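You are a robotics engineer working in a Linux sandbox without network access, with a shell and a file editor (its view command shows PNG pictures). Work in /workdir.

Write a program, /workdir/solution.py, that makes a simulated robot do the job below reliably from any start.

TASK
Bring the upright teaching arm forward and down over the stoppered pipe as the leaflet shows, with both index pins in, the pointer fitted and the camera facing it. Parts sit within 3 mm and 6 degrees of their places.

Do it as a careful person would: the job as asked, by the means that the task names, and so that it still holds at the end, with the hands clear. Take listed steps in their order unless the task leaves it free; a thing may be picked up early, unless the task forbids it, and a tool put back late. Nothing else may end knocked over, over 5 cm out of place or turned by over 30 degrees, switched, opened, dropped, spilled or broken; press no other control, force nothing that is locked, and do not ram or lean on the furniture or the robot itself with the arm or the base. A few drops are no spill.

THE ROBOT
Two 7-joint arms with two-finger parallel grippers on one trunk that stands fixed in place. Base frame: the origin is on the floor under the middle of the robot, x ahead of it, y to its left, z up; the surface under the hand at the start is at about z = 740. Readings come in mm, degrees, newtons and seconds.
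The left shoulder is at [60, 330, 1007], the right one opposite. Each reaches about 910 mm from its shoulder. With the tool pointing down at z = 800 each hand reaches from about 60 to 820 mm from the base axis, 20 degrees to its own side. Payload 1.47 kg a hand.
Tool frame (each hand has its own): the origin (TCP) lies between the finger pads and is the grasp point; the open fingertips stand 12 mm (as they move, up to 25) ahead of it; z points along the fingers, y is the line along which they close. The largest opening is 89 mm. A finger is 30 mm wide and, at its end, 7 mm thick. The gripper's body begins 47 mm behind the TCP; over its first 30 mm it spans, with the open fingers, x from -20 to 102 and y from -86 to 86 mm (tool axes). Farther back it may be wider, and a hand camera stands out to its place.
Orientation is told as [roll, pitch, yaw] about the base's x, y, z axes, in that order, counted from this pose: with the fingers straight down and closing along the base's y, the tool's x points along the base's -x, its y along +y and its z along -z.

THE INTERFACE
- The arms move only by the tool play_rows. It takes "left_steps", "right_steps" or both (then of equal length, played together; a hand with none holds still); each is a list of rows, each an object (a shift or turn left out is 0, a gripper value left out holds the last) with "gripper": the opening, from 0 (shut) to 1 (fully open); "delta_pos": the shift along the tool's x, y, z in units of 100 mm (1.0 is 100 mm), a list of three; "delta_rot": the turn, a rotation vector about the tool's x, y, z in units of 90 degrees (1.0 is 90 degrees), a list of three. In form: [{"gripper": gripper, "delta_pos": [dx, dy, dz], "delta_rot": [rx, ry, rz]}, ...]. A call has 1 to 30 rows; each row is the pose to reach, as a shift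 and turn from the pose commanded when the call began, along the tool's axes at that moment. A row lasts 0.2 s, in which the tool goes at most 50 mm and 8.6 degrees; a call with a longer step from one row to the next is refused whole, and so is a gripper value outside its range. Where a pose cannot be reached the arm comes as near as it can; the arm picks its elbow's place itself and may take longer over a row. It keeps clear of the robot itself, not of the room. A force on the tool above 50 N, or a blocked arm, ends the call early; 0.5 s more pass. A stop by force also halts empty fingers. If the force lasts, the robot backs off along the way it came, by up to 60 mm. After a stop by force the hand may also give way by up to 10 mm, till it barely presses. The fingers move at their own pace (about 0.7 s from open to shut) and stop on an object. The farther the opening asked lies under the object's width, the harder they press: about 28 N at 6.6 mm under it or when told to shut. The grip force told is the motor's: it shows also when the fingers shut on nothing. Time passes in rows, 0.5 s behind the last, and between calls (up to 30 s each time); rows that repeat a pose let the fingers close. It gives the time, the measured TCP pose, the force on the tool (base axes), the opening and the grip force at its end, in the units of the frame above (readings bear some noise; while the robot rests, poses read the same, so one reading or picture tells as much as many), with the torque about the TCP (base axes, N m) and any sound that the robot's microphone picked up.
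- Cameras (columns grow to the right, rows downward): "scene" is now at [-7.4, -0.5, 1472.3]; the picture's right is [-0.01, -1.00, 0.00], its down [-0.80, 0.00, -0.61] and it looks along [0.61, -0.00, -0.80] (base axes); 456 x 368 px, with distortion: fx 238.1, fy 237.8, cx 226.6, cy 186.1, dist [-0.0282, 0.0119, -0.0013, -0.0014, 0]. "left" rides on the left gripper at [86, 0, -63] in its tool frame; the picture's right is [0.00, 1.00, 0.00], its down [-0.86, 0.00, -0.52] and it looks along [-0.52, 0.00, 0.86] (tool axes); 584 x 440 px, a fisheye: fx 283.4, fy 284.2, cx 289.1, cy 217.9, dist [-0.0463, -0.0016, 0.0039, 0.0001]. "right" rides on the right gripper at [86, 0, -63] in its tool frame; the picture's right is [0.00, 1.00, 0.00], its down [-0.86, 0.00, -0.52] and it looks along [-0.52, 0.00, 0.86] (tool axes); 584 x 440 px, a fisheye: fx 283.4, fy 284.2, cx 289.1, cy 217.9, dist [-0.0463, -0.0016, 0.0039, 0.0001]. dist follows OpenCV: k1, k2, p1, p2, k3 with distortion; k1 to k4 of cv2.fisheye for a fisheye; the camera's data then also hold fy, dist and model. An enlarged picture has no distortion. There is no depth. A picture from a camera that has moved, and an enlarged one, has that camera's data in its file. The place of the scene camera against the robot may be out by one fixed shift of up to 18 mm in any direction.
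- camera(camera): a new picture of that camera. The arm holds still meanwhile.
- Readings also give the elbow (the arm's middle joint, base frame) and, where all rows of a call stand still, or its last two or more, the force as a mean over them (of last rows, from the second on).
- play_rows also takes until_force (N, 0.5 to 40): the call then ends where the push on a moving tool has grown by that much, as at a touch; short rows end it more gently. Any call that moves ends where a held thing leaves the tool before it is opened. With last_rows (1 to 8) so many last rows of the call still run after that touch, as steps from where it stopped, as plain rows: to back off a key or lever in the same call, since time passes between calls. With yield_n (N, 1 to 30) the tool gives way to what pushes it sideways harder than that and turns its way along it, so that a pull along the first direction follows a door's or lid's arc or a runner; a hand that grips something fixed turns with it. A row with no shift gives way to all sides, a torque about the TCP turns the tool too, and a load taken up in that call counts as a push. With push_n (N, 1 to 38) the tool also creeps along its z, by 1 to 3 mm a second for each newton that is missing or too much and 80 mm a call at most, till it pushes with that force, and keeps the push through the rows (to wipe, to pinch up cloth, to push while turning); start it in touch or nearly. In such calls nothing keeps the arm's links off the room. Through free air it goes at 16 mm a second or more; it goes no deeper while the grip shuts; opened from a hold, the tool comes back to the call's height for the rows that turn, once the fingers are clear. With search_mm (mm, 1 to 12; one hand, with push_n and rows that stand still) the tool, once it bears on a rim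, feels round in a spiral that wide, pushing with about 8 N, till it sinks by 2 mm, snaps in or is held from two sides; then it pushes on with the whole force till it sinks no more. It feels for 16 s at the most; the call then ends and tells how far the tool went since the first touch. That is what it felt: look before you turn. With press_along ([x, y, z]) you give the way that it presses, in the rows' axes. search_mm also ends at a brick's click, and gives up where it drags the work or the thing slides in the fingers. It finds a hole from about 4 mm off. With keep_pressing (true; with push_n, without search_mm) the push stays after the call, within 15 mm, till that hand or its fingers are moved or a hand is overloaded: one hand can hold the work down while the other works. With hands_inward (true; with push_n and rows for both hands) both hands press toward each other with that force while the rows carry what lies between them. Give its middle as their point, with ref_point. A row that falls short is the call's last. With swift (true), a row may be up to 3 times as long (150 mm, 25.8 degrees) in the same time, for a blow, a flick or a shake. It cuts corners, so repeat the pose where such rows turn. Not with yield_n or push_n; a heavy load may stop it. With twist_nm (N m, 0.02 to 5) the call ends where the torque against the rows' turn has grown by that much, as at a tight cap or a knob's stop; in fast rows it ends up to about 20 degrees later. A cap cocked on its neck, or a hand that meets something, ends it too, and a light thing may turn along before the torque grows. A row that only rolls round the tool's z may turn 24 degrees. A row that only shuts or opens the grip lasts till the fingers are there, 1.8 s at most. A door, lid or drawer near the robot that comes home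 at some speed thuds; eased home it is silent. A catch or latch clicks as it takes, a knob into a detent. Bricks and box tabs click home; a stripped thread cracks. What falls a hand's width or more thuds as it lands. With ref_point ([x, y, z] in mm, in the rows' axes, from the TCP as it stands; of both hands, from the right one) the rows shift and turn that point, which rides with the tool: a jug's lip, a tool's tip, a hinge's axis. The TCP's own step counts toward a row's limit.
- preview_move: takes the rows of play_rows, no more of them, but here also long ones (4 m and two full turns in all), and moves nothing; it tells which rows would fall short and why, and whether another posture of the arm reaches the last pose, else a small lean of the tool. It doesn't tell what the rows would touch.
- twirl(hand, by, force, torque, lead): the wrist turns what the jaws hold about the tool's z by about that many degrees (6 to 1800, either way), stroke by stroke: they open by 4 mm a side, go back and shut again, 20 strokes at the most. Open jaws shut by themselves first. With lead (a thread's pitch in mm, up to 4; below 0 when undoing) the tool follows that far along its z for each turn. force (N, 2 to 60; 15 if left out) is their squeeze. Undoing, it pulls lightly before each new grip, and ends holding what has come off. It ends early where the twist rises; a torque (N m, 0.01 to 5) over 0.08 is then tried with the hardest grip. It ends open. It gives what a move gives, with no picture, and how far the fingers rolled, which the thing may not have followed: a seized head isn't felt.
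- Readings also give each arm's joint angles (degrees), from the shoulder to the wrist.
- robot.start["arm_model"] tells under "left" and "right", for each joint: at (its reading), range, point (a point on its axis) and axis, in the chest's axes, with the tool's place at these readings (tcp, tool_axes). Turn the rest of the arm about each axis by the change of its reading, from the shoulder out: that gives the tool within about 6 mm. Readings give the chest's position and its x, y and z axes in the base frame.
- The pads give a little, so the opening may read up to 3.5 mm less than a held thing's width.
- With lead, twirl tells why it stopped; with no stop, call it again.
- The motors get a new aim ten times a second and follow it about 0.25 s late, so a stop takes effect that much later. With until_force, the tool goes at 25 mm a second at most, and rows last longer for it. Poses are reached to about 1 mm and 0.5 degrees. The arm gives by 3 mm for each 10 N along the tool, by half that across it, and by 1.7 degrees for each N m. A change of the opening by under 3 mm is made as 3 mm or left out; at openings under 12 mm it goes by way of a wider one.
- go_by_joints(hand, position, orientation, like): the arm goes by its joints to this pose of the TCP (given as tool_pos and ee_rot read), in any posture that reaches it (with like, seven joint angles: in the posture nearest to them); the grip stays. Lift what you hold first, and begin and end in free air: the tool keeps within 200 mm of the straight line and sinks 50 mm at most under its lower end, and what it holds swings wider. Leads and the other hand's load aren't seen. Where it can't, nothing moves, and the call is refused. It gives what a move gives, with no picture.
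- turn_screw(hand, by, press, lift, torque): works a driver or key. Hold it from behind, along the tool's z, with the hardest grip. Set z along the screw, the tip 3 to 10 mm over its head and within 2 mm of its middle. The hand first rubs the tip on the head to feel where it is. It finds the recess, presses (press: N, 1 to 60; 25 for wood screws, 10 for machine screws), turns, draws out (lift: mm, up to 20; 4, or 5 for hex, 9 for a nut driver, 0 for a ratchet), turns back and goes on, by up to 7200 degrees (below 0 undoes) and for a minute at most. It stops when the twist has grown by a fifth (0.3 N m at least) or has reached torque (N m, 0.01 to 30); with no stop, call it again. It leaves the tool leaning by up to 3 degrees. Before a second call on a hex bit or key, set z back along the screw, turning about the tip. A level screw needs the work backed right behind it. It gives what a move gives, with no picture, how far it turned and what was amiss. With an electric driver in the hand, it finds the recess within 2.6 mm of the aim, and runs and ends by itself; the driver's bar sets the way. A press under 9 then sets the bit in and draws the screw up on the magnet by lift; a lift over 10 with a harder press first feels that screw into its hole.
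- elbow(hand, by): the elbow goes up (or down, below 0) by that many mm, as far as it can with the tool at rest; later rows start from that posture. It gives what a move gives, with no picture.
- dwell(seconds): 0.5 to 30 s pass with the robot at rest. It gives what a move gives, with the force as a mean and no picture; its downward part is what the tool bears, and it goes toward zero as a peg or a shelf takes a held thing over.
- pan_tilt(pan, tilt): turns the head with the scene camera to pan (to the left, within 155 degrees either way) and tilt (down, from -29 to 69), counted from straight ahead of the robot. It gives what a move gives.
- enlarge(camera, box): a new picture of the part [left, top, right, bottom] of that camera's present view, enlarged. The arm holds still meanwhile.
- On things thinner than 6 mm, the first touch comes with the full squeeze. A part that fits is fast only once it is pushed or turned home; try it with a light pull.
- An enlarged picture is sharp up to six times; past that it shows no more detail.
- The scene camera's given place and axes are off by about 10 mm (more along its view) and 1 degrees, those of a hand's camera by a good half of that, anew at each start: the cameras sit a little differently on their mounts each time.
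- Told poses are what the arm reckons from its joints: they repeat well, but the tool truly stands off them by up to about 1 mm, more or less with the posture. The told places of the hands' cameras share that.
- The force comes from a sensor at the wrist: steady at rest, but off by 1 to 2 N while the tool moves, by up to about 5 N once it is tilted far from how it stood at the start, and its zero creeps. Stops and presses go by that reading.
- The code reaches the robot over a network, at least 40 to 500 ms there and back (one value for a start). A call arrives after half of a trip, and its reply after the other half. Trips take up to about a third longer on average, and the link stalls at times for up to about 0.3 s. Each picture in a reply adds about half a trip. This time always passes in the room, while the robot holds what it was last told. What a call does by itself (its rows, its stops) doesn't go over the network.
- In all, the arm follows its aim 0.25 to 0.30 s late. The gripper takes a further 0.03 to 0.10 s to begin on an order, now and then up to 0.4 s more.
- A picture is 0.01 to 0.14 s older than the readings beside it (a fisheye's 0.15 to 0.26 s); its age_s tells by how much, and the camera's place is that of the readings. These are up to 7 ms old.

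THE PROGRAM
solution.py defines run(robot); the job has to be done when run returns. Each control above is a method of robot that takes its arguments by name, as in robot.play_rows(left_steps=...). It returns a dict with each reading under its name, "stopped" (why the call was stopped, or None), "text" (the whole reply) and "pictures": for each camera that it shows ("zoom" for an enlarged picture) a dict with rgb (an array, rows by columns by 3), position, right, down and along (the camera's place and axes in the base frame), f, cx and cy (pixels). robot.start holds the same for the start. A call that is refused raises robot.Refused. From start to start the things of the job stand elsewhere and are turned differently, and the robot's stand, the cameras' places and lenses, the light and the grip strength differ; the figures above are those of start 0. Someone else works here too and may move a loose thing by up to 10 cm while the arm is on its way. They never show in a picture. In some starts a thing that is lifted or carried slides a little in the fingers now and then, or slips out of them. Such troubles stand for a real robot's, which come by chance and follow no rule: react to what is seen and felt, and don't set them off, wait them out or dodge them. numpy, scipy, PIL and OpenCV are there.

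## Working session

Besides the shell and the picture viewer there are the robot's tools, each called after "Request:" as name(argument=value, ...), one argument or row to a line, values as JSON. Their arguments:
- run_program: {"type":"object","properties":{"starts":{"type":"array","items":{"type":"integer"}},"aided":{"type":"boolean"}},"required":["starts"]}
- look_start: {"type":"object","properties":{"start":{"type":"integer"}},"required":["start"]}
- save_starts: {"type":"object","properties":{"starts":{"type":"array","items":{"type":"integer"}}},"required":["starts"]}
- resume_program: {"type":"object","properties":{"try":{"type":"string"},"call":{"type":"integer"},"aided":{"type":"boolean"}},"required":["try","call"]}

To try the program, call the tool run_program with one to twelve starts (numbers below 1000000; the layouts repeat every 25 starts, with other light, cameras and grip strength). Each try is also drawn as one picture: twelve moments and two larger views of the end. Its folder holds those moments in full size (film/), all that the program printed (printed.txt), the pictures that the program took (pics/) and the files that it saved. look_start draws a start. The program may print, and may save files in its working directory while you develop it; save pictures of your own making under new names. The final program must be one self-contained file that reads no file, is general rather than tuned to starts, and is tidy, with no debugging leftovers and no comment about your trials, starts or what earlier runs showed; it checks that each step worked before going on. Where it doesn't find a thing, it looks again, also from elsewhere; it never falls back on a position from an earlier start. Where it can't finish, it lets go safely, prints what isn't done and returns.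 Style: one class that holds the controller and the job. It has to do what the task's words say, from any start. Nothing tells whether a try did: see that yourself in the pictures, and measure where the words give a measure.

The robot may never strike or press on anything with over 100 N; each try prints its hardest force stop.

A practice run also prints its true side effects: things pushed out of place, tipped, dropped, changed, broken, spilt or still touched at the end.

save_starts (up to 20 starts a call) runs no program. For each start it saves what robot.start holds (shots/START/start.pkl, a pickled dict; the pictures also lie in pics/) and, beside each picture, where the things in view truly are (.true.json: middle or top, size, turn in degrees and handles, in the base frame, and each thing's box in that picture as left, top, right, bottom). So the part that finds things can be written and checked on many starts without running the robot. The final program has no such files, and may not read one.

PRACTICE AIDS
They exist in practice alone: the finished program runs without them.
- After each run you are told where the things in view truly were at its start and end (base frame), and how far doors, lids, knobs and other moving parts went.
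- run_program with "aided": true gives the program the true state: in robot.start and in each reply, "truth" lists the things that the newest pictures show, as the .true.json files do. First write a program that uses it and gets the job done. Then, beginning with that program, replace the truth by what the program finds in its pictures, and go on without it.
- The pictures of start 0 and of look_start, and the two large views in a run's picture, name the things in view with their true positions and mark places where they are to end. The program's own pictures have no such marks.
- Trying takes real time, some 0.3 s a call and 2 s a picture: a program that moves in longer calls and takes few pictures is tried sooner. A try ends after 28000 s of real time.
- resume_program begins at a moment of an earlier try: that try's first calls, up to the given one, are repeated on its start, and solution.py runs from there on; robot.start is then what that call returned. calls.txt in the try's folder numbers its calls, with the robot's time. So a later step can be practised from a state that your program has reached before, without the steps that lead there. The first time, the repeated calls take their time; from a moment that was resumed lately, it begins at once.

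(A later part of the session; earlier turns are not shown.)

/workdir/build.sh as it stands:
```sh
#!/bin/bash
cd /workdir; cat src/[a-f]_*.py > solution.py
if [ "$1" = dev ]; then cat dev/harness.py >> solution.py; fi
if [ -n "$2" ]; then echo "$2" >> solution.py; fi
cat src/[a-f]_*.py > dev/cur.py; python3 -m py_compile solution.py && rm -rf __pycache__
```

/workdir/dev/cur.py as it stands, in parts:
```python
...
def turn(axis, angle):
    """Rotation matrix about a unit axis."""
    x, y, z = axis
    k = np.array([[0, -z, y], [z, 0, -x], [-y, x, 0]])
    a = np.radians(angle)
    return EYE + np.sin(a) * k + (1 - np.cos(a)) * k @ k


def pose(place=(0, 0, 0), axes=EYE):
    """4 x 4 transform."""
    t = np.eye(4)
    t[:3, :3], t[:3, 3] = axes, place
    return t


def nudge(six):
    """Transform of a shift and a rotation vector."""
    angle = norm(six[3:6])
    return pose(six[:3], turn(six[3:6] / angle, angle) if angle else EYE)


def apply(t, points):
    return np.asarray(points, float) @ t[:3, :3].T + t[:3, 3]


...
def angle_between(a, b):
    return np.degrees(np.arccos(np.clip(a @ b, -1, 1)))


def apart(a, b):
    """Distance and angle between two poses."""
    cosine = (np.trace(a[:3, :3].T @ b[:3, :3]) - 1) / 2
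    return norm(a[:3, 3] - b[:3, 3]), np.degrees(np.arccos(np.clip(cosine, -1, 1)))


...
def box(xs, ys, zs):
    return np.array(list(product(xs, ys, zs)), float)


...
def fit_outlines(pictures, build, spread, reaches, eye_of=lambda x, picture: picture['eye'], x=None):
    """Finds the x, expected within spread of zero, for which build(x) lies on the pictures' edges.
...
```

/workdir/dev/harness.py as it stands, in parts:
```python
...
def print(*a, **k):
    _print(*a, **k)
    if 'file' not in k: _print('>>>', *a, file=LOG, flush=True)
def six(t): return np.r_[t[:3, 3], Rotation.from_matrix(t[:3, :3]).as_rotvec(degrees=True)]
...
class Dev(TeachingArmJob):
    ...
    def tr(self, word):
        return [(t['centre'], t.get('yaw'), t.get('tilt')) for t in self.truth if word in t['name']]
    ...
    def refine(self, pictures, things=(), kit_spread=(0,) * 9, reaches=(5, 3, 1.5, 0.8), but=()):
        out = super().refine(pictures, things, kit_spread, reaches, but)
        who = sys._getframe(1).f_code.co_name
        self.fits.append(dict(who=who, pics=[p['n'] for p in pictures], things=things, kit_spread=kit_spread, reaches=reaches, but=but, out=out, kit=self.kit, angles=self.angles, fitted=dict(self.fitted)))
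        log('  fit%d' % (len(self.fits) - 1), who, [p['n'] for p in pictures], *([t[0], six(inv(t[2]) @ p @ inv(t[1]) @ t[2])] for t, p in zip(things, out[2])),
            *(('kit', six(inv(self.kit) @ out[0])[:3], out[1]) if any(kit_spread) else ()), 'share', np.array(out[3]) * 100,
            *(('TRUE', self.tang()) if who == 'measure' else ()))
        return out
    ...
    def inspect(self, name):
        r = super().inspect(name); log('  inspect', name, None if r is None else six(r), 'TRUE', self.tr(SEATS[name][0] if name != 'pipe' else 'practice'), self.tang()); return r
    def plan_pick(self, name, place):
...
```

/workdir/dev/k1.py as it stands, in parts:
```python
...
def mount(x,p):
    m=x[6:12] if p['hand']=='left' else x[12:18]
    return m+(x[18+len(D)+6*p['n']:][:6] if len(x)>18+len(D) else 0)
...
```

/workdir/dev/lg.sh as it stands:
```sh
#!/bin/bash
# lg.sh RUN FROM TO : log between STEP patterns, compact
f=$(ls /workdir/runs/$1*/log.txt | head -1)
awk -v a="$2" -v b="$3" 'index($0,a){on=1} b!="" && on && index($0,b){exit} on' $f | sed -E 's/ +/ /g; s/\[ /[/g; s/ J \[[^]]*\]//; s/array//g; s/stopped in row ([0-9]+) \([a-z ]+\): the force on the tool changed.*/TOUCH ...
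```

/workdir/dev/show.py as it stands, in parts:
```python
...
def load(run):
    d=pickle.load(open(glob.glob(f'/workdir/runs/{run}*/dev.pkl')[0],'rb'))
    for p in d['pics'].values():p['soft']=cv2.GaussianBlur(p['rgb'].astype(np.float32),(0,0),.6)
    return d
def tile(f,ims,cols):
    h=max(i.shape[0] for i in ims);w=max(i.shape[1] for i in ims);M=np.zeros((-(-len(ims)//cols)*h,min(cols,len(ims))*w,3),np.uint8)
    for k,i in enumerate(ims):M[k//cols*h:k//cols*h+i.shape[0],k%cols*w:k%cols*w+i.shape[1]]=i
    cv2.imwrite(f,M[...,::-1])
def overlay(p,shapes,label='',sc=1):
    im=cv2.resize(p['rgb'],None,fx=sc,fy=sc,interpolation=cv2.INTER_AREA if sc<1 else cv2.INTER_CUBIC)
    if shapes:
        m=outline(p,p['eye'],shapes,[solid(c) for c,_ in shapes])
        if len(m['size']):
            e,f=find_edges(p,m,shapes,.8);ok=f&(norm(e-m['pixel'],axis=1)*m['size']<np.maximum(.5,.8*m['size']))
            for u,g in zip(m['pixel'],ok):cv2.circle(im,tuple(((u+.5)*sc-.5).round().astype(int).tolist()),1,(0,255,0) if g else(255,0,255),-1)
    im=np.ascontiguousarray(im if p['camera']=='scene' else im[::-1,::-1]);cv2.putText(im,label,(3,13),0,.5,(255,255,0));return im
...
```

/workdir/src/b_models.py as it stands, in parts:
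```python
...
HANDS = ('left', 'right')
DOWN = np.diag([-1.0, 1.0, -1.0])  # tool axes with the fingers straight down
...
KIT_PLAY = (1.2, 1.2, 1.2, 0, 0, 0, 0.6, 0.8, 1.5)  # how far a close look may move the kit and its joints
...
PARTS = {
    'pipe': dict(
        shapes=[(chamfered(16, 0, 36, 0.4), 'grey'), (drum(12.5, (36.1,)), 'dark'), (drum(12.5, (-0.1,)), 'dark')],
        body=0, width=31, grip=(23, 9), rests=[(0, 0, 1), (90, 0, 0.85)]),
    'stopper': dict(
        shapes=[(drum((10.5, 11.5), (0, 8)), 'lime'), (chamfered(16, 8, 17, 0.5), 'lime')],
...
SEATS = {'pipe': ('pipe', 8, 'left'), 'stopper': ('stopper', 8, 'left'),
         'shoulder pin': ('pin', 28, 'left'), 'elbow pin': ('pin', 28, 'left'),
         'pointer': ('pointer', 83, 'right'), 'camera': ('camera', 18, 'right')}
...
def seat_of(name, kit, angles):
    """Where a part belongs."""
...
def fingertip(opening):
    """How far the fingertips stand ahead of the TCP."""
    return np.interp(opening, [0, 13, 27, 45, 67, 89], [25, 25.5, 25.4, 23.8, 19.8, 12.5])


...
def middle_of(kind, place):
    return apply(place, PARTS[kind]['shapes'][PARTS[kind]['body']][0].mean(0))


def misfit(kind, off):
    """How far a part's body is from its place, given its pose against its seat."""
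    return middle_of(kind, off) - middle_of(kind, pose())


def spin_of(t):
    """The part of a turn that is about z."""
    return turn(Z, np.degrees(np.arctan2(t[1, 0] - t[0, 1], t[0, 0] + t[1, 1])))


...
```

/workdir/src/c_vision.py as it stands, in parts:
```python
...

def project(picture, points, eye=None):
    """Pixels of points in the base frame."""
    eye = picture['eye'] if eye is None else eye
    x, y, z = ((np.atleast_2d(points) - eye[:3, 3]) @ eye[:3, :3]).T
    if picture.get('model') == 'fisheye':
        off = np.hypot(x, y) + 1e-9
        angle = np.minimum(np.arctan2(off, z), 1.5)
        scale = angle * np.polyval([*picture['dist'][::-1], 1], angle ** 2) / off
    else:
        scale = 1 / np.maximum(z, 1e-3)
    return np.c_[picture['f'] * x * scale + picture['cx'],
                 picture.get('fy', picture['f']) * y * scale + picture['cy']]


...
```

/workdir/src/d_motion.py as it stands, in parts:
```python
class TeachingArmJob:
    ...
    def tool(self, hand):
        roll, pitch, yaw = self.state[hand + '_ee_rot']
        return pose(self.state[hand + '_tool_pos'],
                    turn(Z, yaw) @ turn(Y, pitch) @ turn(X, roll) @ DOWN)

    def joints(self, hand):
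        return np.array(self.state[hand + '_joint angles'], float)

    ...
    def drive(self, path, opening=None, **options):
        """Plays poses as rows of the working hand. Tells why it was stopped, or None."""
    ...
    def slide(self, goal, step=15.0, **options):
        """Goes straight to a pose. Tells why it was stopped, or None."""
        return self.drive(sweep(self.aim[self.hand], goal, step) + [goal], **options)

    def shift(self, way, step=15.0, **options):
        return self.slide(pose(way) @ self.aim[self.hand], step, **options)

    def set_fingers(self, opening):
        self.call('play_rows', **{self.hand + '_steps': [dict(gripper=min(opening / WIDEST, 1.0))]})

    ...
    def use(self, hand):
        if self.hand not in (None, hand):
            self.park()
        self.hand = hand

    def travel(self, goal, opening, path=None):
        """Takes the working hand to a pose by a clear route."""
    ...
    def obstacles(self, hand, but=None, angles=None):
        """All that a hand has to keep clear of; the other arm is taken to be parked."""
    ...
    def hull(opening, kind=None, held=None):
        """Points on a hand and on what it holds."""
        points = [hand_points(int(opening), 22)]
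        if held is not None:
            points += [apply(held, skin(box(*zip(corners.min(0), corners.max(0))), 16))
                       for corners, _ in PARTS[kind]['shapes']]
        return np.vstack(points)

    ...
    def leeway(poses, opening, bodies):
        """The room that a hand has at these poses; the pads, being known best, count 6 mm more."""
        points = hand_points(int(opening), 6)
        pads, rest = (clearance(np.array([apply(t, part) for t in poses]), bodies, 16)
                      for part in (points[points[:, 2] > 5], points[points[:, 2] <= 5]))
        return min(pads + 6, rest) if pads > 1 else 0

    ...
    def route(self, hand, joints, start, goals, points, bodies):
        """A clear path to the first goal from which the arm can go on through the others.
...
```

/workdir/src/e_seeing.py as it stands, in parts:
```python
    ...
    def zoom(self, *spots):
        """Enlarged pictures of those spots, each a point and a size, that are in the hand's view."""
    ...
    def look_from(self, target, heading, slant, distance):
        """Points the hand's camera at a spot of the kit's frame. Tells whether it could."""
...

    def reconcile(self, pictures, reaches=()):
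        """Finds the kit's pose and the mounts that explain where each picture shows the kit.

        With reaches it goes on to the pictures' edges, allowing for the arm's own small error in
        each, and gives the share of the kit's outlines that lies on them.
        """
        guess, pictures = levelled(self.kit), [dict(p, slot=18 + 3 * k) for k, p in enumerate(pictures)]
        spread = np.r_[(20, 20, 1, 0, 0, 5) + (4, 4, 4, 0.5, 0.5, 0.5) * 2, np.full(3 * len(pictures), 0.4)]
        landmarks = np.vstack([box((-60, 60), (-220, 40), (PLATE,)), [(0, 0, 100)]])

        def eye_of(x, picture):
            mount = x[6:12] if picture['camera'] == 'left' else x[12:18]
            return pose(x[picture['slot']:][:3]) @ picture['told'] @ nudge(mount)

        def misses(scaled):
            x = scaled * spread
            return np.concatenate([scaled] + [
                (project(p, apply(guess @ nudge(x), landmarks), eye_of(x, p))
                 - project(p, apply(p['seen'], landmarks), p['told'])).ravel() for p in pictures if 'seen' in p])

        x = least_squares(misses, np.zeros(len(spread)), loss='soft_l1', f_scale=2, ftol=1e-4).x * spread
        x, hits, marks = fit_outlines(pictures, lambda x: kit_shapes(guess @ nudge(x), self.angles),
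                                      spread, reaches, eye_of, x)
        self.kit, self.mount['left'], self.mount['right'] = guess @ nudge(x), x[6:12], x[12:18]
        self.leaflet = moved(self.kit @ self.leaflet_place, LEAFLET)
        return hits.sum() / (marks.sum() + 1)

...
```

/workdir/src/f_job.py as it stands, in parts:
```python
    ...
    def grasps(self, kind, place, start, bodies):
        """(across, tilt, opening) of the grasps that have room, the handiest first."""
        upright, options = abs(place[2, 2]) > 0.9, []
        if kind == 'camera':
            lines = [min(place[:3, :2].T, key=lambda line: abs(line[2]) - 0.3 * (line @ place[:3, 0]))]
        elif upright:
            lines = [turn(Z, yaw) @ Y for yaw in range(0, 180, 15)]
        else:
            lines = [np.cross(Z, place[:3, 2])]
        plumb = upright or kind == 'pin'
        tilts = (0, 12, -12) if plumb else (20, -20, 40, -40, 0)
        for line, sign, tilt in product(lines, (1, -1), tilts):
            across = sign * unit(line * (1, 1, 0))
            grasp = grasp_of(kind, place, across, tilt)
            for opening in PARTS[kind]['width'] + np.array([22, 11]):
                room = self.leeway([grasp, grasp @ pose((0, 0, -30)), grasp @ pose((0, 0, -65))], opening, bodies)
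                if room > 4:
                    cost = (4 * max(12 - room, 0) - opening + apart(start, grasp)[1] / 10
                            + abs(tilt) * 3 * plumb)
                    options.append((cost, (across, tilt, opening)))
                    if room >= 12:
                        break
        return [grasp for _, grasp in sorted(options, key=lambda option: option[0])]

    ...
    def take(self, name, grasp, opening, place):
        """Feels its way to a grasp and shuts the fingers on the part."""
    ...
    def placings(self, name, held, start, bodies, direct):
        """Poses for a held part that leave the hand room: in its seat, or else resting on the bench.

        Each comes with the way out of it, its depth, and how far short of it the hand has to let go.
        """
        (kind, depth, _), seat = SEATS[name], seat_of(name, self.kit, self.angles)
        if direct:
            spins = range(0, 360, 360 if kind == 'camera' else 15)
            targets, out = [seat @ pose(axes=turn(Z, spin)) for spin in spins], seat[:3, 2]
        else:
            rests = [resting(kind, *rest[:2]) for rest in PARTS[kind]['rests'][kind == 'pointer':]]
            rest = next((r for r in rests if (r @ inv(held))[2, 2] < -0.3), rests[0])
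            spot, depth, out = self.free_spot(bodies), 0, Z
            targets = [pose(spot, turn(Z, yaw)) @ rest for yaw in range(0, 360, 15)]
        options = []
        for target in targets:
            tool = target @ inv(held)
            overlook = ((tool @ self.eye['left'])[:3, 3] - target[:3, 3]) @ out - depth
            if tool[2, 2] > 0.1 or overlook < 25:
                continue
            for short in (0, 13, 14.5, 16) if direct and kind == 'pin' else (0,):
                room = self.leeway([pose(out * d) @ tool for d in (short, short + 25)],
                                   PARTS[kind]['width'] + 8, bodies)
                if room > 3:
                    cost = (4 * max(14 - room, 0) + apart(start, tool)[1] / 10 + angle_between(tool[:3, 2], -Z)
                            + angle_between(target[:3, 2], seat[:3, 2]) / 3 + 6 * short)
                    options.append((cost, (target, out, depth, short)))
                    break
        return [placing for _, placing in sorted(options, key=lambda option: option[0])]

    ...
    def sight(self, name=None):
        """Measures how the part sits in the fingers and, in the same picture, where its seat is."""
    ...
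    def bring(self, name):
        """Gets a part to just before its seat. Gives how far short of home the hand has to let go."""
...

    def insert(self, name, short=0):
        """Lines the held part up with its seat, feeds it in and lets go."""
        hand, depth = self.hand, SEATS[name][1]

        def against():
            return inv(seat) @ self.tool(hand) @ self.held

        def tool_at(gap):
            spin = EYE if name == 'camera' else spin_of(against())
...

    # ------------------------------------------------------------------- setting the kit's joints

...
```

```bash
cd /workdir && dev/lg.sh 018 STEP "" | head -110
```

```text
STEP install elbow pin call 159
 pick elbow pin left (([-0.5, 0.9, -0. ]), -12, np.int64(40)) 0.5s
 #160 t370 pl l 7 [434.6 53. 833.7] [0. -12. 30.] F [0.2 -0.6 0.5] op 39.6 
 fit0 examine [161] ['pin', ([0.8, 0.3, 0. , 0. , -0.1, -5.8])] share [82.4 0. ]
 examine pin (([473.9, 78.9, 748.9]), ([-0.8, -0.6, -0. ]), ([-0., -0., 1.])) TRUE [([474.0, 78.0, 748.0], -52.0, 90), ([600.0, 141.0, 845.0], -90.0, 91)]
 #162 t372 pl l 3 [443.9 54.2 814.5] [0. -12. 39.] F [0.1 -0.5 0.5] op 39.6 
 #163 t375 pl l 13 {uf6} [450.9 60.7 770. ] [0. -12. 39.] F [0.1 -0.4 0.4] op 39.6 
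 #164 t376 pl l 1 [450.9 60.7 770. ] [0. -12. 39.] F [0. -0.7 0.8] op 22.4 
 #165 t377 pl l 1 [451.4 59.8 771.7] [0. -12. 39.] F [0.4 -0.5 3.2] op 18.5 
 #166 t379 pl l 8 [450.6 60.4 825.1] [0. -12. 39.] F [0. -0.7 0.1] op 17.6 
 #167 t381 pl l 8 [553. 64.4 918.4] [-10. -12. 2.] F [0.2 -0.4 -0.5] op 17.2 
 fit1 sight [168] ['pin', ([0.4, -2.1, 0.3, 13.6, -0.9, -0.9])] kit [0.7 -0.4 1.5] [40.6 70.9 69.1] share [89.6 71. ]
 fit2 sight [168] ['pin', ([0.5, -2. , 0.2, 13.2, -0.8, -0.7])] kit [0.7 -0.4 1.5] [40.6 70.9 69. ] share [89.4 71. ]
 #169 t383 pl l 3 [564.9 64.8 919.8] [-10. -11. 4.] F [0.2 -0.5 -0.4] op 17.2 
 fit3 sight [170] ['pin', ([-0. , 0.3, 0.1, 13. , -0. , -2.4])] kit [0.6 -0.2 1.6] [40.6 70.9 69.1] share [88.2 69.5]
 fit4 sight [170] ['pin', ([0. , 0.4, 0. , 9.6, -0.1, -1.5])] kit [0.6 -0.2 1.6] [40.6 70.9 69.1] share [88.7 69.7]
 #171 t384 pl l 3 [567.7 64.6 920.5] [-10. -10. 4.] F [0. -0.4 -0.5] op 17.2 
 #172 t386 pl l 5 [573.6 64.6 920.3] [-10. -10. 4.] F [0.1 -0.6 -0.2] op 17.2 
 #173 t389 pl l 11 {uf4} [588.6 64.5 919.9] [-10. -10. 4.] F [0.1 -0.7 -0.3] op 17.2 
 #174 t390 pl l 1 [588.5 64.8 920. ] [-10. -10. 4.] F [0.1 -0.3 -0.4] op 27.3 
 #175 t391 pl l 4 [568.5 65. 920.8] [-10. -10. 4.] F [0.1 -0.4 0. ] op 27.3 
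 #176 t392 pl l 3 [538.3 64.9 920.4] [-10. -10. 4.] F [0. -0.5 -0.1] op 27.3 
 fit5 inspect [177] ['pin', ([0.1, -0. , 1.9, 3.6, 2.1, -9.1])] kit [0.7 -0.6 1.3] [40.6 71. 68.9] share [80. 71.4]
 inspect elbow pin [0.2 -1.1 18.7 0.6 5.1 -119. ] TRUE [([617.0, 60.0, 892.0], -87.0, 97), ([600.0, 141.0, 845.0], -91.0, 91)] [40.7, 70.9, 68.9]
 #178 t398 pl l 21 [530.3 53.9 1001.5] [-90. -40. 90.] F [0.7 -1.4 0.4] op 34.1 
 #179 t400 pl l 7 [530.8 55. 890.5] [-90. -40. 90.] F [1. -1.2 0.3] op 34.1 
 #180 t401 pl l 2 [535.8 54.8 890.6] [-90. -40. 90.] F [1. -1.4 0.2] op 34.1 
 #181 t404 pl l 13 {uf6} [580.6 55.4 890.4] [-90. -40. 90.] F [1.1 -1.2 0.2] op 34.1 
 #182 t405 pl l 1 [580.6 55.4 890.4] [-90. -40. 90.] F [0.9 -1.2 0.1] op 23.1 
 #183 t406 pl l 1 [580.6 55.4 890.4] [-90. -40. 90.] F [0.8 -1.2 0.1] op 17.6 
 fit6 sight [184] ['pin', ([3.6, -0.7, -0.2, 0.1, 12.3, 20. ])] kit [-0.5 -0.4 -0.6] [40.7 70.9 68.4] share [35.9 95.3]
 #185 t407 pl l 4 [580.4 53.4 886.3] [-101. -39. 105.] F [2. -3.9 0.6] op 16.5 
 #186 t409 pl l 14 {uf4} [583. 54. 886.4] [-101. -39. 105.] F [1.5 -2.8 0.3] op 16.5 TOUCH5
 #187 t418 pl l 4 {'push_n': 6} [590.2 52.1 889.2] [-100. -39. 108.] F [0.4 -1.6 0.7] op 16.5 stopped in row 4 (left hand): it sank and bears again, or is held from two sides; the commanded 
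 #188 t420 pl l 9 [551.1 52. 888.6] [-100. -39. 108.] F [1. -1. 0.6] op 16.5 
>>> Trying again: the elbow pin did not go in.
 #189 t422 pl l 6 [550.9 53.9 891.2] [-95. -15. 103.] F [1.2 -1.3 0.5] op 16.5 
 #190 t423 go l 0 [550.9 53.9 891.2] [-95. -15. 103.] F [0.9 -1.3 0.8] op 16.5 
 fit7 sight [191] ['pin', ([1.6, 0.7, 1.4, 0.7, 1.7, -2.3])] kit [-0.1 -0.5 -1.1] [41.2 70.9 69. ] share [84.7 73.9]
 fit8 sight [191] ['pin', ([1.9, 0.7, 1.1, 0.7, 1.1, -2.4])] kit [-0.1 -0.5 -1.1] [41.2 70.9 69. ] share [83.1 73.9]
 #192 t425 pl l 3 [559.3 53.3 890.3] [-95. -15. 104.] F [1. -1.3 0.5] op 16.5 
 fit9 sight [193] ['pin', ([-0.5, -0.2, 0.1, -0.3, 0.2, -1. ])] kit [0.2 -0. -0.7] [41.1 71. 68.8] share [92.2 73.2]
 fit10 sight [193] ['pin', ([-0.3, -0.2, -0. , -0.3, -0. , -1.2])] kit [0.2 -0. -0.7] [41.1 71. 68.8] share [92.1 73.2]
 #194 t426 pl l 3 [562.4 53.3 890.5] [-95. -15. 104.] F [0.9 -1.3 0.8] op 16.5 
 #195 t428 pl l 4 [568.4 53.3 890.6] [-95. -15. 104.] F [0.8 -1.4 0.7] op 16.5 
 #196 t431 pl l 12 {uf4} [584.8 52.5 890.1] [-94. -15. 104.] F [0.2 -4. 0.8] op 16.5 
 #197 t432 pl l 1 [584.7 53.7 891.2] [-94. -15. 104.] F [1.1 -1.5 0.5] op 26.4 
 #198 t433 pl l 4 [564.5 52.7 890.8] [-94. -15. 104.] F [1.2 -1.2 0.8] op 26.4 
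 #199 t434 pl l 3 [534.8 53.2 890.8] [-94. -15. 104.] F [1.3 -1.3 0.6] op 26.4 
 fit11 inspect [200] ['pin', ([0.1, -0.7, -1.7, 3.3, 0.4, -6.7])] kit [-0.4 -0.7 -1.2] [41.2 70.8 69.2] share [75. 77.3]
 inspect elbow pin [-1.2 1.1 12.8 3.1 1.9 -59.1] TRUE [([620.0, 59.0, 893.0], -89.0, 92), ([600.0, 141.0, 845.0], -91.0, 91)] [41.4, 70.9, 68.9]
 #201 t436 pl l 4 [536.4 53.2 892.7] [-90. -20. 90.] F [1.1 -1.1 0.4] op 33.7 
 #202 t437 pl l 2 [541.1 53. 892.6] [-90. -20. 90.] F [0.9 -1.2 0.1] op 33.7 
 #203 t440 pl l 13 {uf6} [586.1 53.3 892.7] [-90. -20. 90.] F [1. -1. 0.1] op 33.7 
 #204 t441 pl l 1 [586.1 53.3 892.7] [-90. -20. 90.] F [1.2 -1.2 0.2] op 22.4 
 #205 t443 pl l 1 [586. 53.5 892.2] [-90. -20. 90.] F [-0.7 0.6 0.3] op 16.7 
 fit12 sight [206] ['pin', ([1.1, 0.4, 0.7, -0.7, 2.5, -0.8])] kit [-1.2 -0.7 -1.2] [41.3 70.9 69.2] share [38.2 88. ]
 fit13 sight [206] ['pin', ([1.3, 0.4, 0.5, -0.7, 1.1, -0.8])] kit [-1.2 -0.7 -1.2] [41.2 70.9 69.2] share [38.6 88.6]
 #207 t445 pl l 5 [586.4 52.7 891. ] [-91. -20. 92.] F [0.8 1.2 0.4] op 16.7 
 #208 t447 pl l 9 {uf4} [591.2 52.9 890.5] [-91. -20. 91.] F [2.2 0. 0.3] op 16.7 TOUCH6
 #209 t454 pl l 4 {'push_n': 6} [599.3 53.3 889.6] [-90. -20. 90.] F [0.4 -1.5 0.2] op 16.5 stopped in row 4 (left hand): it sank and bears again, or is held from two sides; the commanded po
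 #210 t456 pl l 1 [599.3 53.3 888.5] [-90. -20. 90.] F [0.9 -1.4 0.3] op 26.4 
 #211 t458 pl l 4 [579.2 53.7 888.6] [-90. -20. 90.] F [1.4 -1.1 0.5] op 26.4 
 #212 t459 pl l 3 [549.2 54.2 888.9] [-90. -20. 90.] F [1. -1.2 0.4] op 26.4 
 fit14 inspect [213] ['pin', ([0.1, -0.3, -2.6, 3.2, 1.2, -4.4])] kit [-0.5 -1. -1.5] [41.9 71.3 69.2] share [66.7 75.8]
 fit15 inspect [213] ['pin', ([0.1, -0.4, -4.3, 4.5, 1.6, -6.2])] kit [-0.5 -1. -1.5] [41.9 71.3 69.2] share [60. 75.7]
 fit16 inspect [213] ['pin', ([0. , -0.2, 0.5, 2.1, -0.1, -17.3])] kit [-0.5 -1. -1.5] [41.9 71.3 69.2] share [15.6 72.8]
 fit17 inspect [213] ['pin', ([0. , -0.2, -4. , 3.6, 0.7, -6.9])] kit [-0.5 -1. -1.5] [41.9 71.3 69.2] share [18.8 73.7]
 fit18 inspect [213] ['pin', ([-0.1, -0.1, 3.3, 4. , -1.5, -3.2])] kit [-0.4 -1. -1.5] [41.8 71.3 69.2] share [26.3 66.9]
 inspect elbow pin [-4.2 2.7 -5.3 2.4 1.8 -61. ] TRUE [([634.0, 58.0, 892.0], -88.0, 90), ([600.0, 141.0, 845.0], -93.0, 90)] [42.3, 71.1, 68.9]
 #214 t461 pl l 3 [554.7 54.5 893. ] [-89. -20. 89.] F [1.2 -1.2 0.3] op 33.7 
 #215 t462 go l 0 [554.6 52.9 892.7] [-90. -20. 90.] F [1. -1.3 0.1] op 33.7 
 #216 t463 pl l 2 [559.8 52.9 893. ] [-90. -20. 90.] F [1.1 -1.2 0.1] op 33.7 
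 #217 t466 pl l 13 {uf6} [604.9 53.1 893.6] [-90. -20. 90.] F [1. -0.9 0.4] op 33.7 
 #218 t467 pl l 1 [604.6 53.2 893.1] [-90. -20. 90.] F [1. -1.2 -0.5] op 22.9 
 #219 t468 pl l 1 [604.1 53.8 890.9] [-90. -20. 90.] F [0.8 0.4 -0.8] op 16.7 
 fit19 sight [220] ['pin', ([1.7, 2.1, -4. , -0.6, 5.6, -3. ])] kit [-1.1 -0.9 -1.5] [41.8 71.4 68.4] share [74.5 76.5]
 #221 t470 pl l 7 [604.9 52. 889.8] [-92. -20. 96.] F [-1.2 3.1 0.7] op 16.5 
 #222 t472 pl l 3 {uf4} [604.8 52. 889.9] [-92. -20. 96.] F [0.2 0.3 0.6] op 16.5 TOUCH3
 #223 t472 pl l 1 [604.9 51.9 890.1] [-92. -20. 96.] F [1. -1.3 0.5] op 26.4 
 #224 t474 pl l 4 [585.1 52. 889.9] [-92. -20. 96.] F [1.2 -1.2 0.4] op 26.4 
 #225 t475 pl l 3 [555.2 52.1 890.6] [-92. -20. 96.] F [1. -1.2 0.5] op 26.4 
 fit20 inspect [226] ['pin', ([0.1, -0.4, -2.3, 4.5, 1.1, 0.3])] kit [-0.5 -0.9 -0.9] [41.8 71. 69.2] share [41.7 74.5]
 fit21 inspect [226] ['pin', ([0.1, -0.3, -3.2, 3.9, 1. , -6.9])] kit [-0.5 -0.9 -0.9] [41.8 71. 69.2] share [61.4 76.2]
 fit22 inspect [226] ['pin', ([-0.1, -0.3, -1.4, 3.4, -1. , -2.6])] kit [-0.5 -0.9 -1. ] [41.8 71. 69.2] share [27.7 75.7]
 fit23 inspect [226] ['pin', ([0. , -0.2, -2.9, 3. , 0.6, -4.9])] kit [-0.5 -0.9 -0.9] [41.8 71. 69.2] share [24.2 74.3]
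 fit24 inspect [226] ['pin', ([0. , -0.3, 6.1, 2.3, -1.5, -14.3])] kit [-0.4 -1.4 -1.2] [41.7 71.1 69.2] share [38.1 65. ]
 inspect elbow pin [-3.9 3.4 -3.7 3. 2.9 -61. ] TRUE [([634.0, 58.0, 892.0], -88.0, 90), ([600.0, 141.0, 845.0], -93.0, 90)] [42.0, 71.0, 68.9]
 #227 t477 pl l 3 [553.1 53.1 893.4] [-90. -20. 90.] F [1. -1.2 0.4] op 33.7 
 #228 t478 go l 0 [553.1 53.1 893.3] [-90. -20. 90.] F [1. -1.4 0.3] op 33.7 
 #229 t479 pl l 2 [557.8 53. 893. ] [-90. -20. 90.] F [1. -1.2 0.1] op 33.7 
 #230 t482 pl l 13 {uf6} [602.5 53.6 893.1] [-90. -20. 90.] F [1. -1.3 0.2] op 33.7 
 #231 t483 pl l 1 [602.4 53.6 893.1] [-90. -20. 90.] F [1. -1.3 -0.1] op 22.9 
 #232 t484 pl l 1 [602.6 54.1 890.9] [-89. -21. 90.] F [1.4 0.5 0.4] op 16.7 
 fit25 sight [233] ['pin', ([2.2, 1.6, -3.1, -0.5, 3.5, -1.5])] kit [-1.2 -1.2 -1.4] [41.6 71.1 69.1] share [68.4 78.3]
 #234 t486 pl l 6 [602.8 52.9 890.1] [-91. -21. 94.] F [-0.7 2.3 0.4] op 16.5 
 #235 t488 pl l 3 {uf4} [602.8 52.9 890. ] [-91. -21. 94.] F [3.4 1.4 0.3] op 16.5 
 #236 t488 pl l 1 [601.1 51.6 889.3] [-92. -21. 94.] F [1.2 -1. 0.4] op 26.4 
 #237 t490 pl l 4 [580.6 52. 889.3] [-91. -21. 94.] F [1. -1.1 0.3] op 26.4 
 #238 t491 pl l 3 [551. 51.5 889. ] [-91. -21. 94.] F [0.9 -1.4 0.4] op 26.4 
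 fit26 inspect [239] ['pin', ([0.1, -0.3, -2.3, 3.8, 0.7, 2.7])] kit [-0.9 -0.8 -1.1] [41.7 71. 69.2] share [47.9 74.3]
 fit27 inspect [239] ['pin', ([0.1, -0.2, -2.5, 3.2, 1.3, -0.2])] kit [-0.9 -0.8 -1.1] [41.7 71. 69.2] share [61.4 74.9]
 fit28 inspect [239] ['pin', ([-0. , -0.2, 0.2, 2.3, 0.1, -4.4])] kit [-0.8 -0.8 -1.1] [41.7 71. 69.2] share [25. 74.2]
 fit29 inspect [239] ['pin', ([0. , -0.3, -2.2, 2.2, 0.4, -7.1])] kit [-0.8 -0.8 -1.1] [41.7 71. 69.2] share [26.2 73.3]
 fit30 inspect [239] ['pin', ([-0. , -0.1, 7.4, 4.4, -2.3, -2.6])] kit [-0.8 -0.8 -1.1] [41.7 71. 69.2] share [33.3 65. ]
 inspect elbow pin [-3.9 3.3 -3.3 2.3 2.8 -56.4] TRUE [([634.0, 58.0, 892.0], -88.0, 90), ([600.0, 141.0, 845.0], -93.0, 90)] [42.0, 70.9, 68.9]
 #240 t493 pl l 3 [552.4 53.3 893.1] [-90. -21. 90.] F [0.8 -1.2 0.1] op 33.7 
 #241 t494 pl l 2 [557.9 53. 893.2] [-90. -21. 90.] F [0.7 -1.4 0.1] op 33.7 
 #242 t497 pl l 13 {uf6} [603.2 53.4 893.5] [-90. -21. 90.] F [1. -1.2 0.1] op 33.7 
 #243 t498 pl l 1 [603. 53.4 893.3] [-90. -20. 90.] F [0.8 -1.2 -0.4] op 22.4 
```

```bash
cd /workdir && cat dev/t_cal.py; grep -n "mount" src/*.py dev/harness.py dev/show.py; cat > dev/t_pad2.py <<'E'
import sys;sys.path.insert(0,'/workdir/dev')
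from show import *
def padfit(pics,eye0,spread=(5,5,5,.6,.6,.6,1,1,1)):
    views=[dict(p,eye=eye0,fingers=[]) for p in pics]
    def pads(x):
        pad=box((-14.5-x[7],14.5+x[7]),(45+x[6],52+x[6]+x[8]),(-26,12))
        return [(pad*(1,s,1),'dark') for s in (1,-1)]
    x,h,m=fit_outlines(views,pads,spread,(10,6,3,1.5,.8),lambda x,p:nudge(x)@eye0)
    return x,h.sum()/m.sum(),overlay(dict(views[0],eye=nudge(x)@eye0),pads(x),'',2)[:450,250:-250]
ims=[]
for run in ('011','012','014'):
  d=load(run)
  for hand in HANDS:
    c=[p for p in d['pics'].values() if p.get('model')=='fisheye' and p['opening']>88 and p['camera']==hand and p['n']>0][:4]
    if not c: continue
    eye0=inv(c[0]['tool'])@c[0]['told']
    m=eye0@nudge(d['mount'][hand])@inv(eye0)
    x,s,im=padfit(c,eye0);ims.append(im)
    print(run,hand,'kit-cal',np.r_[m[:3,3],Rotation.from_matrix(m[:3,:3]).as_rotvec(degrees=True)],'pads',x,s)
    print('   singles y',[padfit([p],eye0)[0][1].round(2) for p in c])
tile('/workdir/m.png',ims[-2:],2)
E
python3 dev/t_pad2.py
```

```text
import sys,time;sys.path.insert(0,'/workdir/dev')
from show import *
def recal(run,verbose=True,last=31):
    d=load(run);j=job_for(d);j.mount={c:np.zeros(6) for c in(*HANDS,'scene')};j.kit=None
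    j.kit=levelled(j.spot_kit(d['pics'][6]));j.leaflet_place=pose((140,-126,0));S=[]
    for n,p in d['pics'].items():
        if 6<n<=last:
            if p.get('model')!='fisheye':S.append(p);continue
            t0=time.time();p['eye']=p['told']@nudge(j.mount[p['camera']]);seen=j.spot_kit(p);t1=time.time()
            if seen is None:print(n,'none');continue
            S.append(dict(p,seen=p['told']@inv(p['eye'])@seen));sh=j.reconcile(S)
            if verbose:print(n,S[-1]['seen'][:3,3],'->',j.kit[:3,3],j.mount[p['camera']],'%.1fs %.1fs'%(t1-t0,time.time()-t1))
    t0=time.time();print('%.2f'%j.reconcile(S,(5,3,2,1.5,1)),j.kit[:3,3],'%.2f'%(j.kit[1,0]*57.3),j.mount['left'],j.mount['right'],'%.1fs'%(time.time()-t0))
    for p in d['pics'].values():p['eye']=p['told']@nudge(j.mount[p['camera']])
    d['kit']=j.kit;return d,j
if __name__=='__main__':
    for r in sys.argv[1:]:
        d,j=recal(r);tile('/workdir/m.png',[overlay(p,kit_shapes(j.kit,np.zeros(3)),str(n),.7) for n,p in d['pics'].items() if 6<n<32 and 'model' not in p],4)
src/d_motion.py:11:        self.mount = {camera: np.zeros(6) for camera in (*HANDS, 'scene')}
src/e_seeing.py:8:        return dict(shot, camera=camera, told=told, eye=told @ nudge(self.mount[camera]), fingers=fingers,
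src/e_seeing.py:17:        lens, eye = self.lens[hand], self.tool(hand) @ self.eye[hand] @ nudge(self.mount[hand])
src/e_seeing.py:90:        """Fits the kit's pose and both hand cameras' mounts to pictures from several sides."""
src/e_seeing.py:115:        self.survey(*(dict(p, eye=p['told'] @ nudge(self.mount[p['camera']])) for p in pictures))
src/e_seeing.py:118:        """Finds the kit's pose and the mounts that explain where each picture shows the kit.
src/e_seeing.py:128:            mount = x[6:12] if picture['camera'] == 'left' else x[12:18]
src/e_seeing.py:129:            return pose(x[picture['slot']:][:3]) @ picture['told'] @ nudge(mount)
src/e_seeing.py:140:        self.kit, self.mount['left'], self.mount['right'] = guess @ nudge(x), x[6:12], x[12:18]
dev/harness.py:47:        with np.printoptions(precision=2): log('kit', six(self.kit), 'mounts', self.mount['left'], self.mount['right'])
dev/harness.py:81:        pickle.dump(dict(pics={p['n']: slim(p) for p in job.pics}, fits=job.fits, states=job.states, mount=job.mount, kit=job.kit, first=getattr(job, 'first', 0), lens={h: slim(p) for h, p in job.lens.items()}), open('dev.pkl', 'wb'))
011 left kit-cal [ 5.61 -0.72 -2.13  0.16  0.51  0.21] pads [ 2.11  0.24  0.72  0.01  0.24 -0.04 -1.21  0.35  1.35] 0.6875
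   singles y [np.float64(0.27), np.float64(0.2), np.float64(0.24), np.float64(0.34)]
011 right kit-cal [ 4.72  8.05 -2.02 -0.82 -0.19 -0.2 ] pads [ 2.63  8.45  0.03 -0.56  0.06  0.31 -1.3  -0.02  0.62] 0.6295180722891566
   singles y [np.float64(8.31), np.float64(8.19), np.float64(8.27), np.float64(0.08)]
012 left kit-cal [ 5.51 -0.88 -2.61  0.05  0.52  0.26] pads [ 2.42 -0.23  0.2  -0.01  0.25 -0.   -1.18  0.38  1.32] 0.6815476190476191
   singles y [np.float64(-0.32), np.float64(-0.22), np.float64(-0.25), np.float64(-0.32)]
012 right kit-cal [ 3.94  1.57 -1.85 -0.31 -0.08  0.06] pads [-1.36  4.64 -3.22 -0.12  0.07  0.03  0.15 -0.3  -0.14] 0.32621951219512196
   singles y [np.float64(8.49), np.float64(0.22), np.float64(7.66), np.float64(0.35)]
014 left kit-cal [ 5.4   0.1  -3.83  0.27  0.58  0.25] pads [ 2.29 -0.07  0.6  -0.07  0.27  0.11 -1.22  0.27  1.49] 0.6964285714285714
   singles y [np.float64(-0.21), np.float64(-0.16), np.float64(-0.07), np.float64(-0.09)]
014 right kit-cal [ 7.47  7.16 -4.31 -0.91 -0.3  -0.58] pads [ 2.8   7.62  0.1  -0.31  0.11  0.1  -0.43  0.37  0.16] 0.5120481927710844
   singles y [np.float64(8.43), np.float64(0.15), np.float64(8.35), np.float64(0.3)]
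```

View /workdir/m.png

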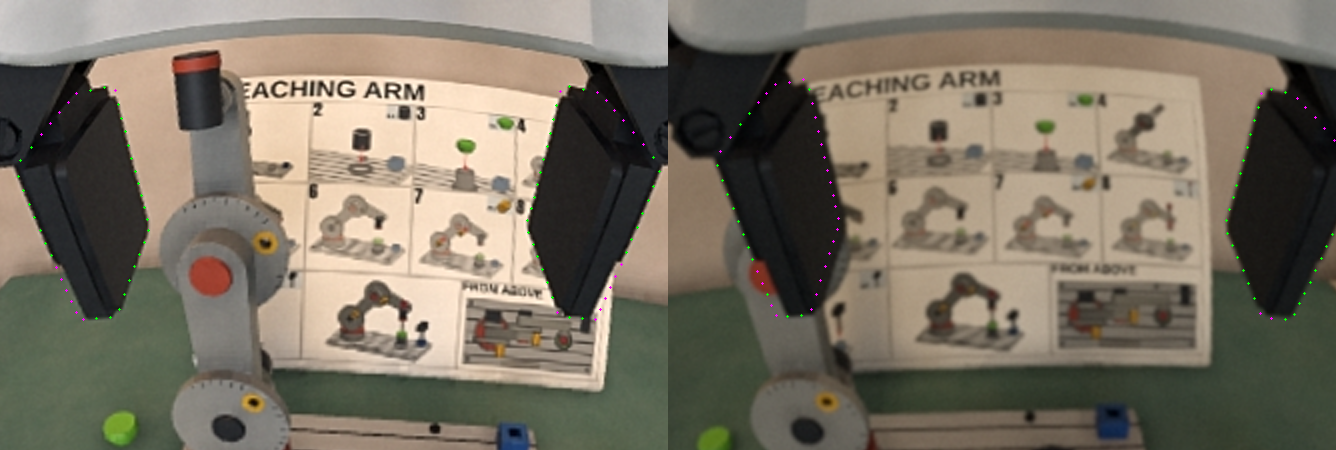

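```bash
cd /workdir && python3 - <<'E'
def rep(a,b,n=1):
    global s
    assert s.count(a)>=1,a
    s=s.replace(a,b)
p='src/c_vision.py';s=open(p).read()
rep('''def project(picture''','''def mounted(six):
    """A hand camera's true pose against its told one: a shift, and a turn about the TCP."""
    return pose((0, 41, 99)) @ nudge(six) @ pose((0, -41, -99))


def project(picture''')
open(p,'w').write(s)
p='src/e_seeing.py';s=open(p).read()
rep("nudge(self.mount[","mounted(self.mount[");rep("@ nudge(mount)","@ mounted(mount)")
rep('''loss='soft_l1', f_scale=2, ftol=1e-4).x * spread
''','''loss='soft_l1', f_scale=2, ftol=1e-4).x * spread
        if reaches:
            x[[6, 12]], spread[[6, 12]] = [self.centring(hand, pictures) for hand in HANDS], 0
''')
rep('''    def reconcile(''','''    def centring(self, hand, pictures):
        """The sideways shift of a hand's camera that puts the TCP midway between the open pads."""
        def pads(x):
            pad = box((-14.5 - x[4], 14.5 + x[4]), (45.3 + x[3], 53.3 + x[3]), (-26, 12))
            return [(pad * (1, side, 1), 'dark') for side in (1, -1)]

        views = [dict(p, fingers=[]) for p in pictures if p['camera'] == hand and 'seen' in p]
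        x, _, _ = fit_outlines(views, pads, (2, 3, 3, 1, 0.5), (4, 2.5, 1.5, 0.8),
                               lambda x, _: self.eye[hand] @ pose(x[:3]) @ mounted(self.mount[hand]))
        return self.mount[hand][0] + x[0]

    def reconcile(''')
open(p,'w').write(s)
p='dev/t_cal.py';s=open(p).read()
rep("nudge(j.mount","mounted(j.mount")
rep("j.leaflet_place=pose","j.eye={h:[inv(p['tool'])@p['told'] for p in d['pics'].values() if p['camera']==h][0] for h in HANDS};j.leaflet_place=pose")
open(p,'w').write(s)

p='src/f_job.py';s=open(p).read()
rep("(0, 13, 14.5, 16) if","(0, 15, 16.5, 18) if")
rep("tilts = (0, 12, -12) if plumb else","tilts = (0,) if kind == 'pin' else (0, 15, -15) if upright else")
rep("        plumb = upright or kind == 'pin'\n","")
rep("abs(tilt) * 3 * plumb","abs(tilt) * 2 * upright")
a=s.index("    def insert(");b=s.index("    # ------------------------------------------------------------------- setting")
s=s[:a]+'''    def in_hand(self, seat):
        """The held part's pose against a seat."""
        return inv(seat) @ self.tool(self.hand) @ self.held

    def line_up(self, name):
        """Brings the held part in line with its seat, just short of it. Gives the seat as seen."""
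        depth = SEATS[name][1]
        for gaps in ((12,), (9, 3)):
            seat = self.sight(name)
            spin = EYE if name == 'camera' else spin_of(self.in_hand(seat))
            for gap in gaps:
                self.slide(seat @ pose((0, 0, depth + gap), spin) @ inv(self.held), gap / 2)
        return seat

    def feed(self, name, seat, short=0):
        """Feeds the held part straight into its seat, feeling for the hole if it catches, and lets go."""
        depth, out = SEATS[name][1], seat[:3, 2]

        def gap():
            return self.in_hand(seat)[2, 3]

        self.fitted[name] = pose((0, 0, short))
        try:
            self.shift(out * (short + (1.2 if name == 'pointer' else 0.3) - gap()),
                       1.5 if depth < 40 else 2.5, until_force=4)
            if gap() > short + 3.5 and name != 'pointer':
                self.drive([self.aim[self.hand]] * 4, push_n=6, search_mm=3,
                           press_along=(-self.held[:3, 2]).tolist())
            if gap() > short + 3.5:
                self.shift(out * (depth + 22 - gap()), 5)
                del self.fitted[name]
                raise RuntimeError(f'the {name} did not go in')
            self.fitted[name], self.held = pose((0, 0, gap()), spin_of(self.in_hand(seat))), None
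        finally:
            if self.held is None:
                self.set_fingers(PARTS[self.kind]['width'] + 9)
                self.shift(out * 20, 8)
                self.shift(out * 30)

    def inspect(self, name):
        """Looks how a part sits in its seat, if need be from other sides too.

        Gives the seat as seen, or None if the part is not there.
        """
        (kind, depth, _), sign = SEATS[name], 1 if self.hand == 'left' else -1
        seat, expected = seat_of(name, self.kit, self.angles), self.fitted[name]
        middle = middle_of(kind, seat @ expected)
        spread = (0.5, 0.5, 3, 3, 3, 20) if kind == 'pin' else (1, 1, 2, 2, 2, 4 * (kind == 'camera'))
        guesses = [expected] + [pose((0, 0, gap), spin_of(expected)) for gap in range(0, min(depth, 25), 5)]
        for view in (None, (10 * sign, 50, 200), (45 * sign, 35, 200)):
            if view and not self.look_from(apply(inv(self.kit), middle), *view):
                continue
            pictures, fits = self.zoom((middle, 110)), []
            for guess in guesses:
                thing = kind, seat @ guess, seat @ pose((0, 0, depth - 6)), spread
                kit, angles, (place,), shares = self.refine(pictures, [thing], KIT_PLAY, but=[name])
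                fits.append((shares[0], seat_of(name, kit, angles), place))
                if shares[0] > 0.7:
                    break
            share, seen, place = max(fits, key=lambda fit: fit[0])
            if share > 0.5:
                self.fitted[name] = inv(seen) @ place
                return seen
        print(f'The {name} is not in its seat.')
        del self.fitted[name]
        return None

    def plan_regrip(self, name):
        """A hand, a grip against the seat and a path for taking a part from behind, along its seat."""
        kind, seat = SEATS[name][0], seat_of(name, self.kit, self.angles)
        place, width = seat @ pose(misfit(kind, self.fitted[name])), PARTS[kind]['width']
        along = fingertip(width) + (36 if kind == 'pin' else np.subtract(*PARTS[kind]['grip']))
        for hand in (self.hand, HANDS[self.hand == 'left']):
            start, bodies, options = self.aim[hand], self.obstacles(hand), []
            for spin, aside in product(range(90, 450, 180 if kind == 'camera' else 10), (0, 8)):
                grip = pose((0, 0, along), turn(Z, spin) @ DOWN) @ pose((aside, 0, 0))
                room = min(self.leeway([seat @ grip], opening, bodies) for opening in (width + 8, width + 18))
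                if room > 3:
                    options.append((8 * max(14 - room, 0) + aside + apart(start, place @ grip)[1] / 10, grip))
            for _, grip in sorted(options, key=lambda option: option[0])[:12]:
                plan = self.route(hand, self.joints(hand), start, [place @ grip @ pose((0, 0, -50)), seat @ grip],
                                  self.hull(max(width + 18, self.state[hand + '_opening'])), bodies)
                if plan:
                    return hand, grip, plan[0]
        raise RuntimeError(f'the {name} cannot be gripped in its seat')

    def reseat(self, name):
        """Takes hold of a part that is not home and feeds it in."""
        (kind, depth, _), (hand, grip, path) = SEATS[name], self.plan_regrip(name)
        opening = PARTS[kind]['width'] + 18
        self.use(hand)
        self.travel(path[-1], opening, path)
        seat = self.inspect(name)
        if seat is None:
            return
        off = self.fitted[name]
        entered = off[2, 3] < depth - 3
        place = seat @ pose(misfit(kind, off) * (Z if entered else 1))
        self.travel(place @ grip @ pose((0, 0, -50)), opening)
        self.take(name, place @ grip, opening, place)
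        del self.fitted[name]
        self.feed(name, seat if entered else self.line_up(name))

    def install(self, name):
        """Fits a part, from wherever it is now, and sees that it is home."""
        for tolerance in (1.8, 1.8, 2.3, 2.8, 2.8):
            if name not in self.fitted:
                short = self.bring(name)
                self.feed(name, self.line_up(name), short)
            if self.inspect(name) is not None:
                off = self.fitted[name]
                if (norm(misfit(SEATS[name][0], off) * (0.7, 0.7, 1)) < tolerance
                        and angle_between(off[:3, 2], Z) < 3 + tolerance):
                    return
                self.reseat(name)
        raise RuntimeError(f'the {name} does not stay in its seat')

'''+s[b:]
rep("return inv(seat) @ self.tool(self.hand) @ self.held","return inv(seat) @ self.tool(self.hand) @ self.held")
open(p,'w').write(s)
p='dev/harness.py';s=open(p).read()
rep("None if r is None else six(r), 'TRUE', self.tr(SEATS","None if r is None else (misfit(SEATS[name][0], self.fitted[name]), self.fitted[name][:2, 2] * 57.3), 'TRUE', self.tr(SEATS")
open(p,'w').write(s)
E
./build.sh dev; python3 dev/t_cal.py 011 012 014 | grep -v -- '->'
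```

```text
0.71 [622.01 160.08 739.92] 0.16 [ 0.41 -3.21 -5.09  0.58 -0.38  0.17] [ 8.69 -2.22 -5.06 -0.1   0.79  0.28] 0.8sTraceback (most recent call last):
  File "/workdir/dev/t_cal.py", line 18, in <module>
    d,j=recal(r);tile('/workdir/m.png',[overlay(p,kit_shapes(j.kit,np.zeros(3)),str(n),.7) for n,p in d['pics'].items() if 6<n<32 and 'model' not in p],4)
                 ~~~~^^^^^^^^^^^^^^^^^^^^^^^^^^^^^^^^^^^^^^^^^^^^^^^^^^^^^^^^^^^^^^^^^^^^^^^^^^^^^^^^^^^^^^^^^^^^^^^^^^^^^^^^^^^^^^^^^^^^^^^^^^^^^^^^^^^^^
  File "/workdir/dev/show.py", line 10, in tile
    h=max(i.shape[0] for i in ims);w=max(i.shape[1] for i in ims);M=np.zeros((-(-len(ims)//cols)*h,min(cols,len(ims))*w,3),np.uint8)
ValueError: max() iterable argument is empty
```

Request:
run_program(
  starts=[2],
  aided=true,
)

```text
start 2: the program ran to its end; ended at 161 s after 64 calls; force stops 0; side effects: none; picture: runs/019_start2/film.png
truly, at the start (base frame, mm): index pin middle [469.0, -14.0, 748.0], turned -63.0 degrees; index pin middle [485.0, -78.0, 748.0], turned -65.0 degrees; practice pipe middle [654.0, 252.0, 758.0], turned -10.0 degrees; pipe stopper middle [619.0, 191.0, 748.0], turned -141.0 degrees; mast camera middle [466.0, -147.0, 752.0], turned -15.0 degrees; teach pointer middle [607.0, -318.0, 797.0], turned -70.0 degrees; teaching wrist middle [627.0, 60.0, 1039.0], turned to -0.0 degrees (shut -10.0, open 95.0); teaching forearm middle [657.0, 60.0, 973.0], turned to -0.0 degrees (shut -10.0, open 95.0); teaching upper arm middle [628.0, 60.0, 896.0], turned to -0.0 degrees (shut -10.0, open 55.0)
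truly, at the end (base frame, mm): index pin middle [469.0, -14.0, 748.0], turned -63.0 degrees; index pin middle [485.0, -78.0, 748.0], turned -65.0 degrees; practice pipe middle [382.0, 102.0, 758.0], turned -13.0 degrees; pipe stopper middle [619.0, 191.0, 748.0], turned -141.0 degrees; mast camera middle [466.0, -147.0, 752.0], turned -15.0 degrees; teach pointer middle [607.0, -318.0, 797.0], turned -70.0 degrees; teaching upper arm middle [628.0, 60.0, 896.0], turned to -0.0 degrees (shut -10.0, open 55.0); teaching forearm middle [657.0, 60.0, 973.0], turned to -0.0 degrees (shut -10.0, open 95.0); teaching wrist middle [627.0, 60.0, 1039.0], turned to -0.0 degrees (shut -10.0, open 95.0); yellow hose plug middle [468.0, -609.0, 747.0], turned 90.0 degrees; green hose plug middle [510.0, -585.0, 747.0], turned 90.0 degrees
truly, parts that move: teaching wrist turns from -10 (shut) to 95 (open) degrees: -0 at the start, -0 to -0 on the way, -0 at the end; teaching forearm turns from -10 (shut) to 95 (open) degrees: -0 at the start, -0 to -0 on the way, -0 at the end; teaching upper arm turns from -10 (shut) to 55 (open) degrees: -0 at the start, -0 to -0 on the way, -0 at the end
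Trying again: no clear route for the left hand.
Trying again: no clear route for the left hand.
Trying again: no clear route for the left hand.
Trying again: no clear route for the left hand.
Trying again: no clear route for the left hand.
Giving up: no clear route for the left hand. Not done: pipe, stopper, upper arm, forearm, wrist, joint angles, shoulder pin, elbow pin, pointer, camera.
The hand could not be taken clear: no clear route for the left hand.
real 154s, robot 161s, 64 calls
```

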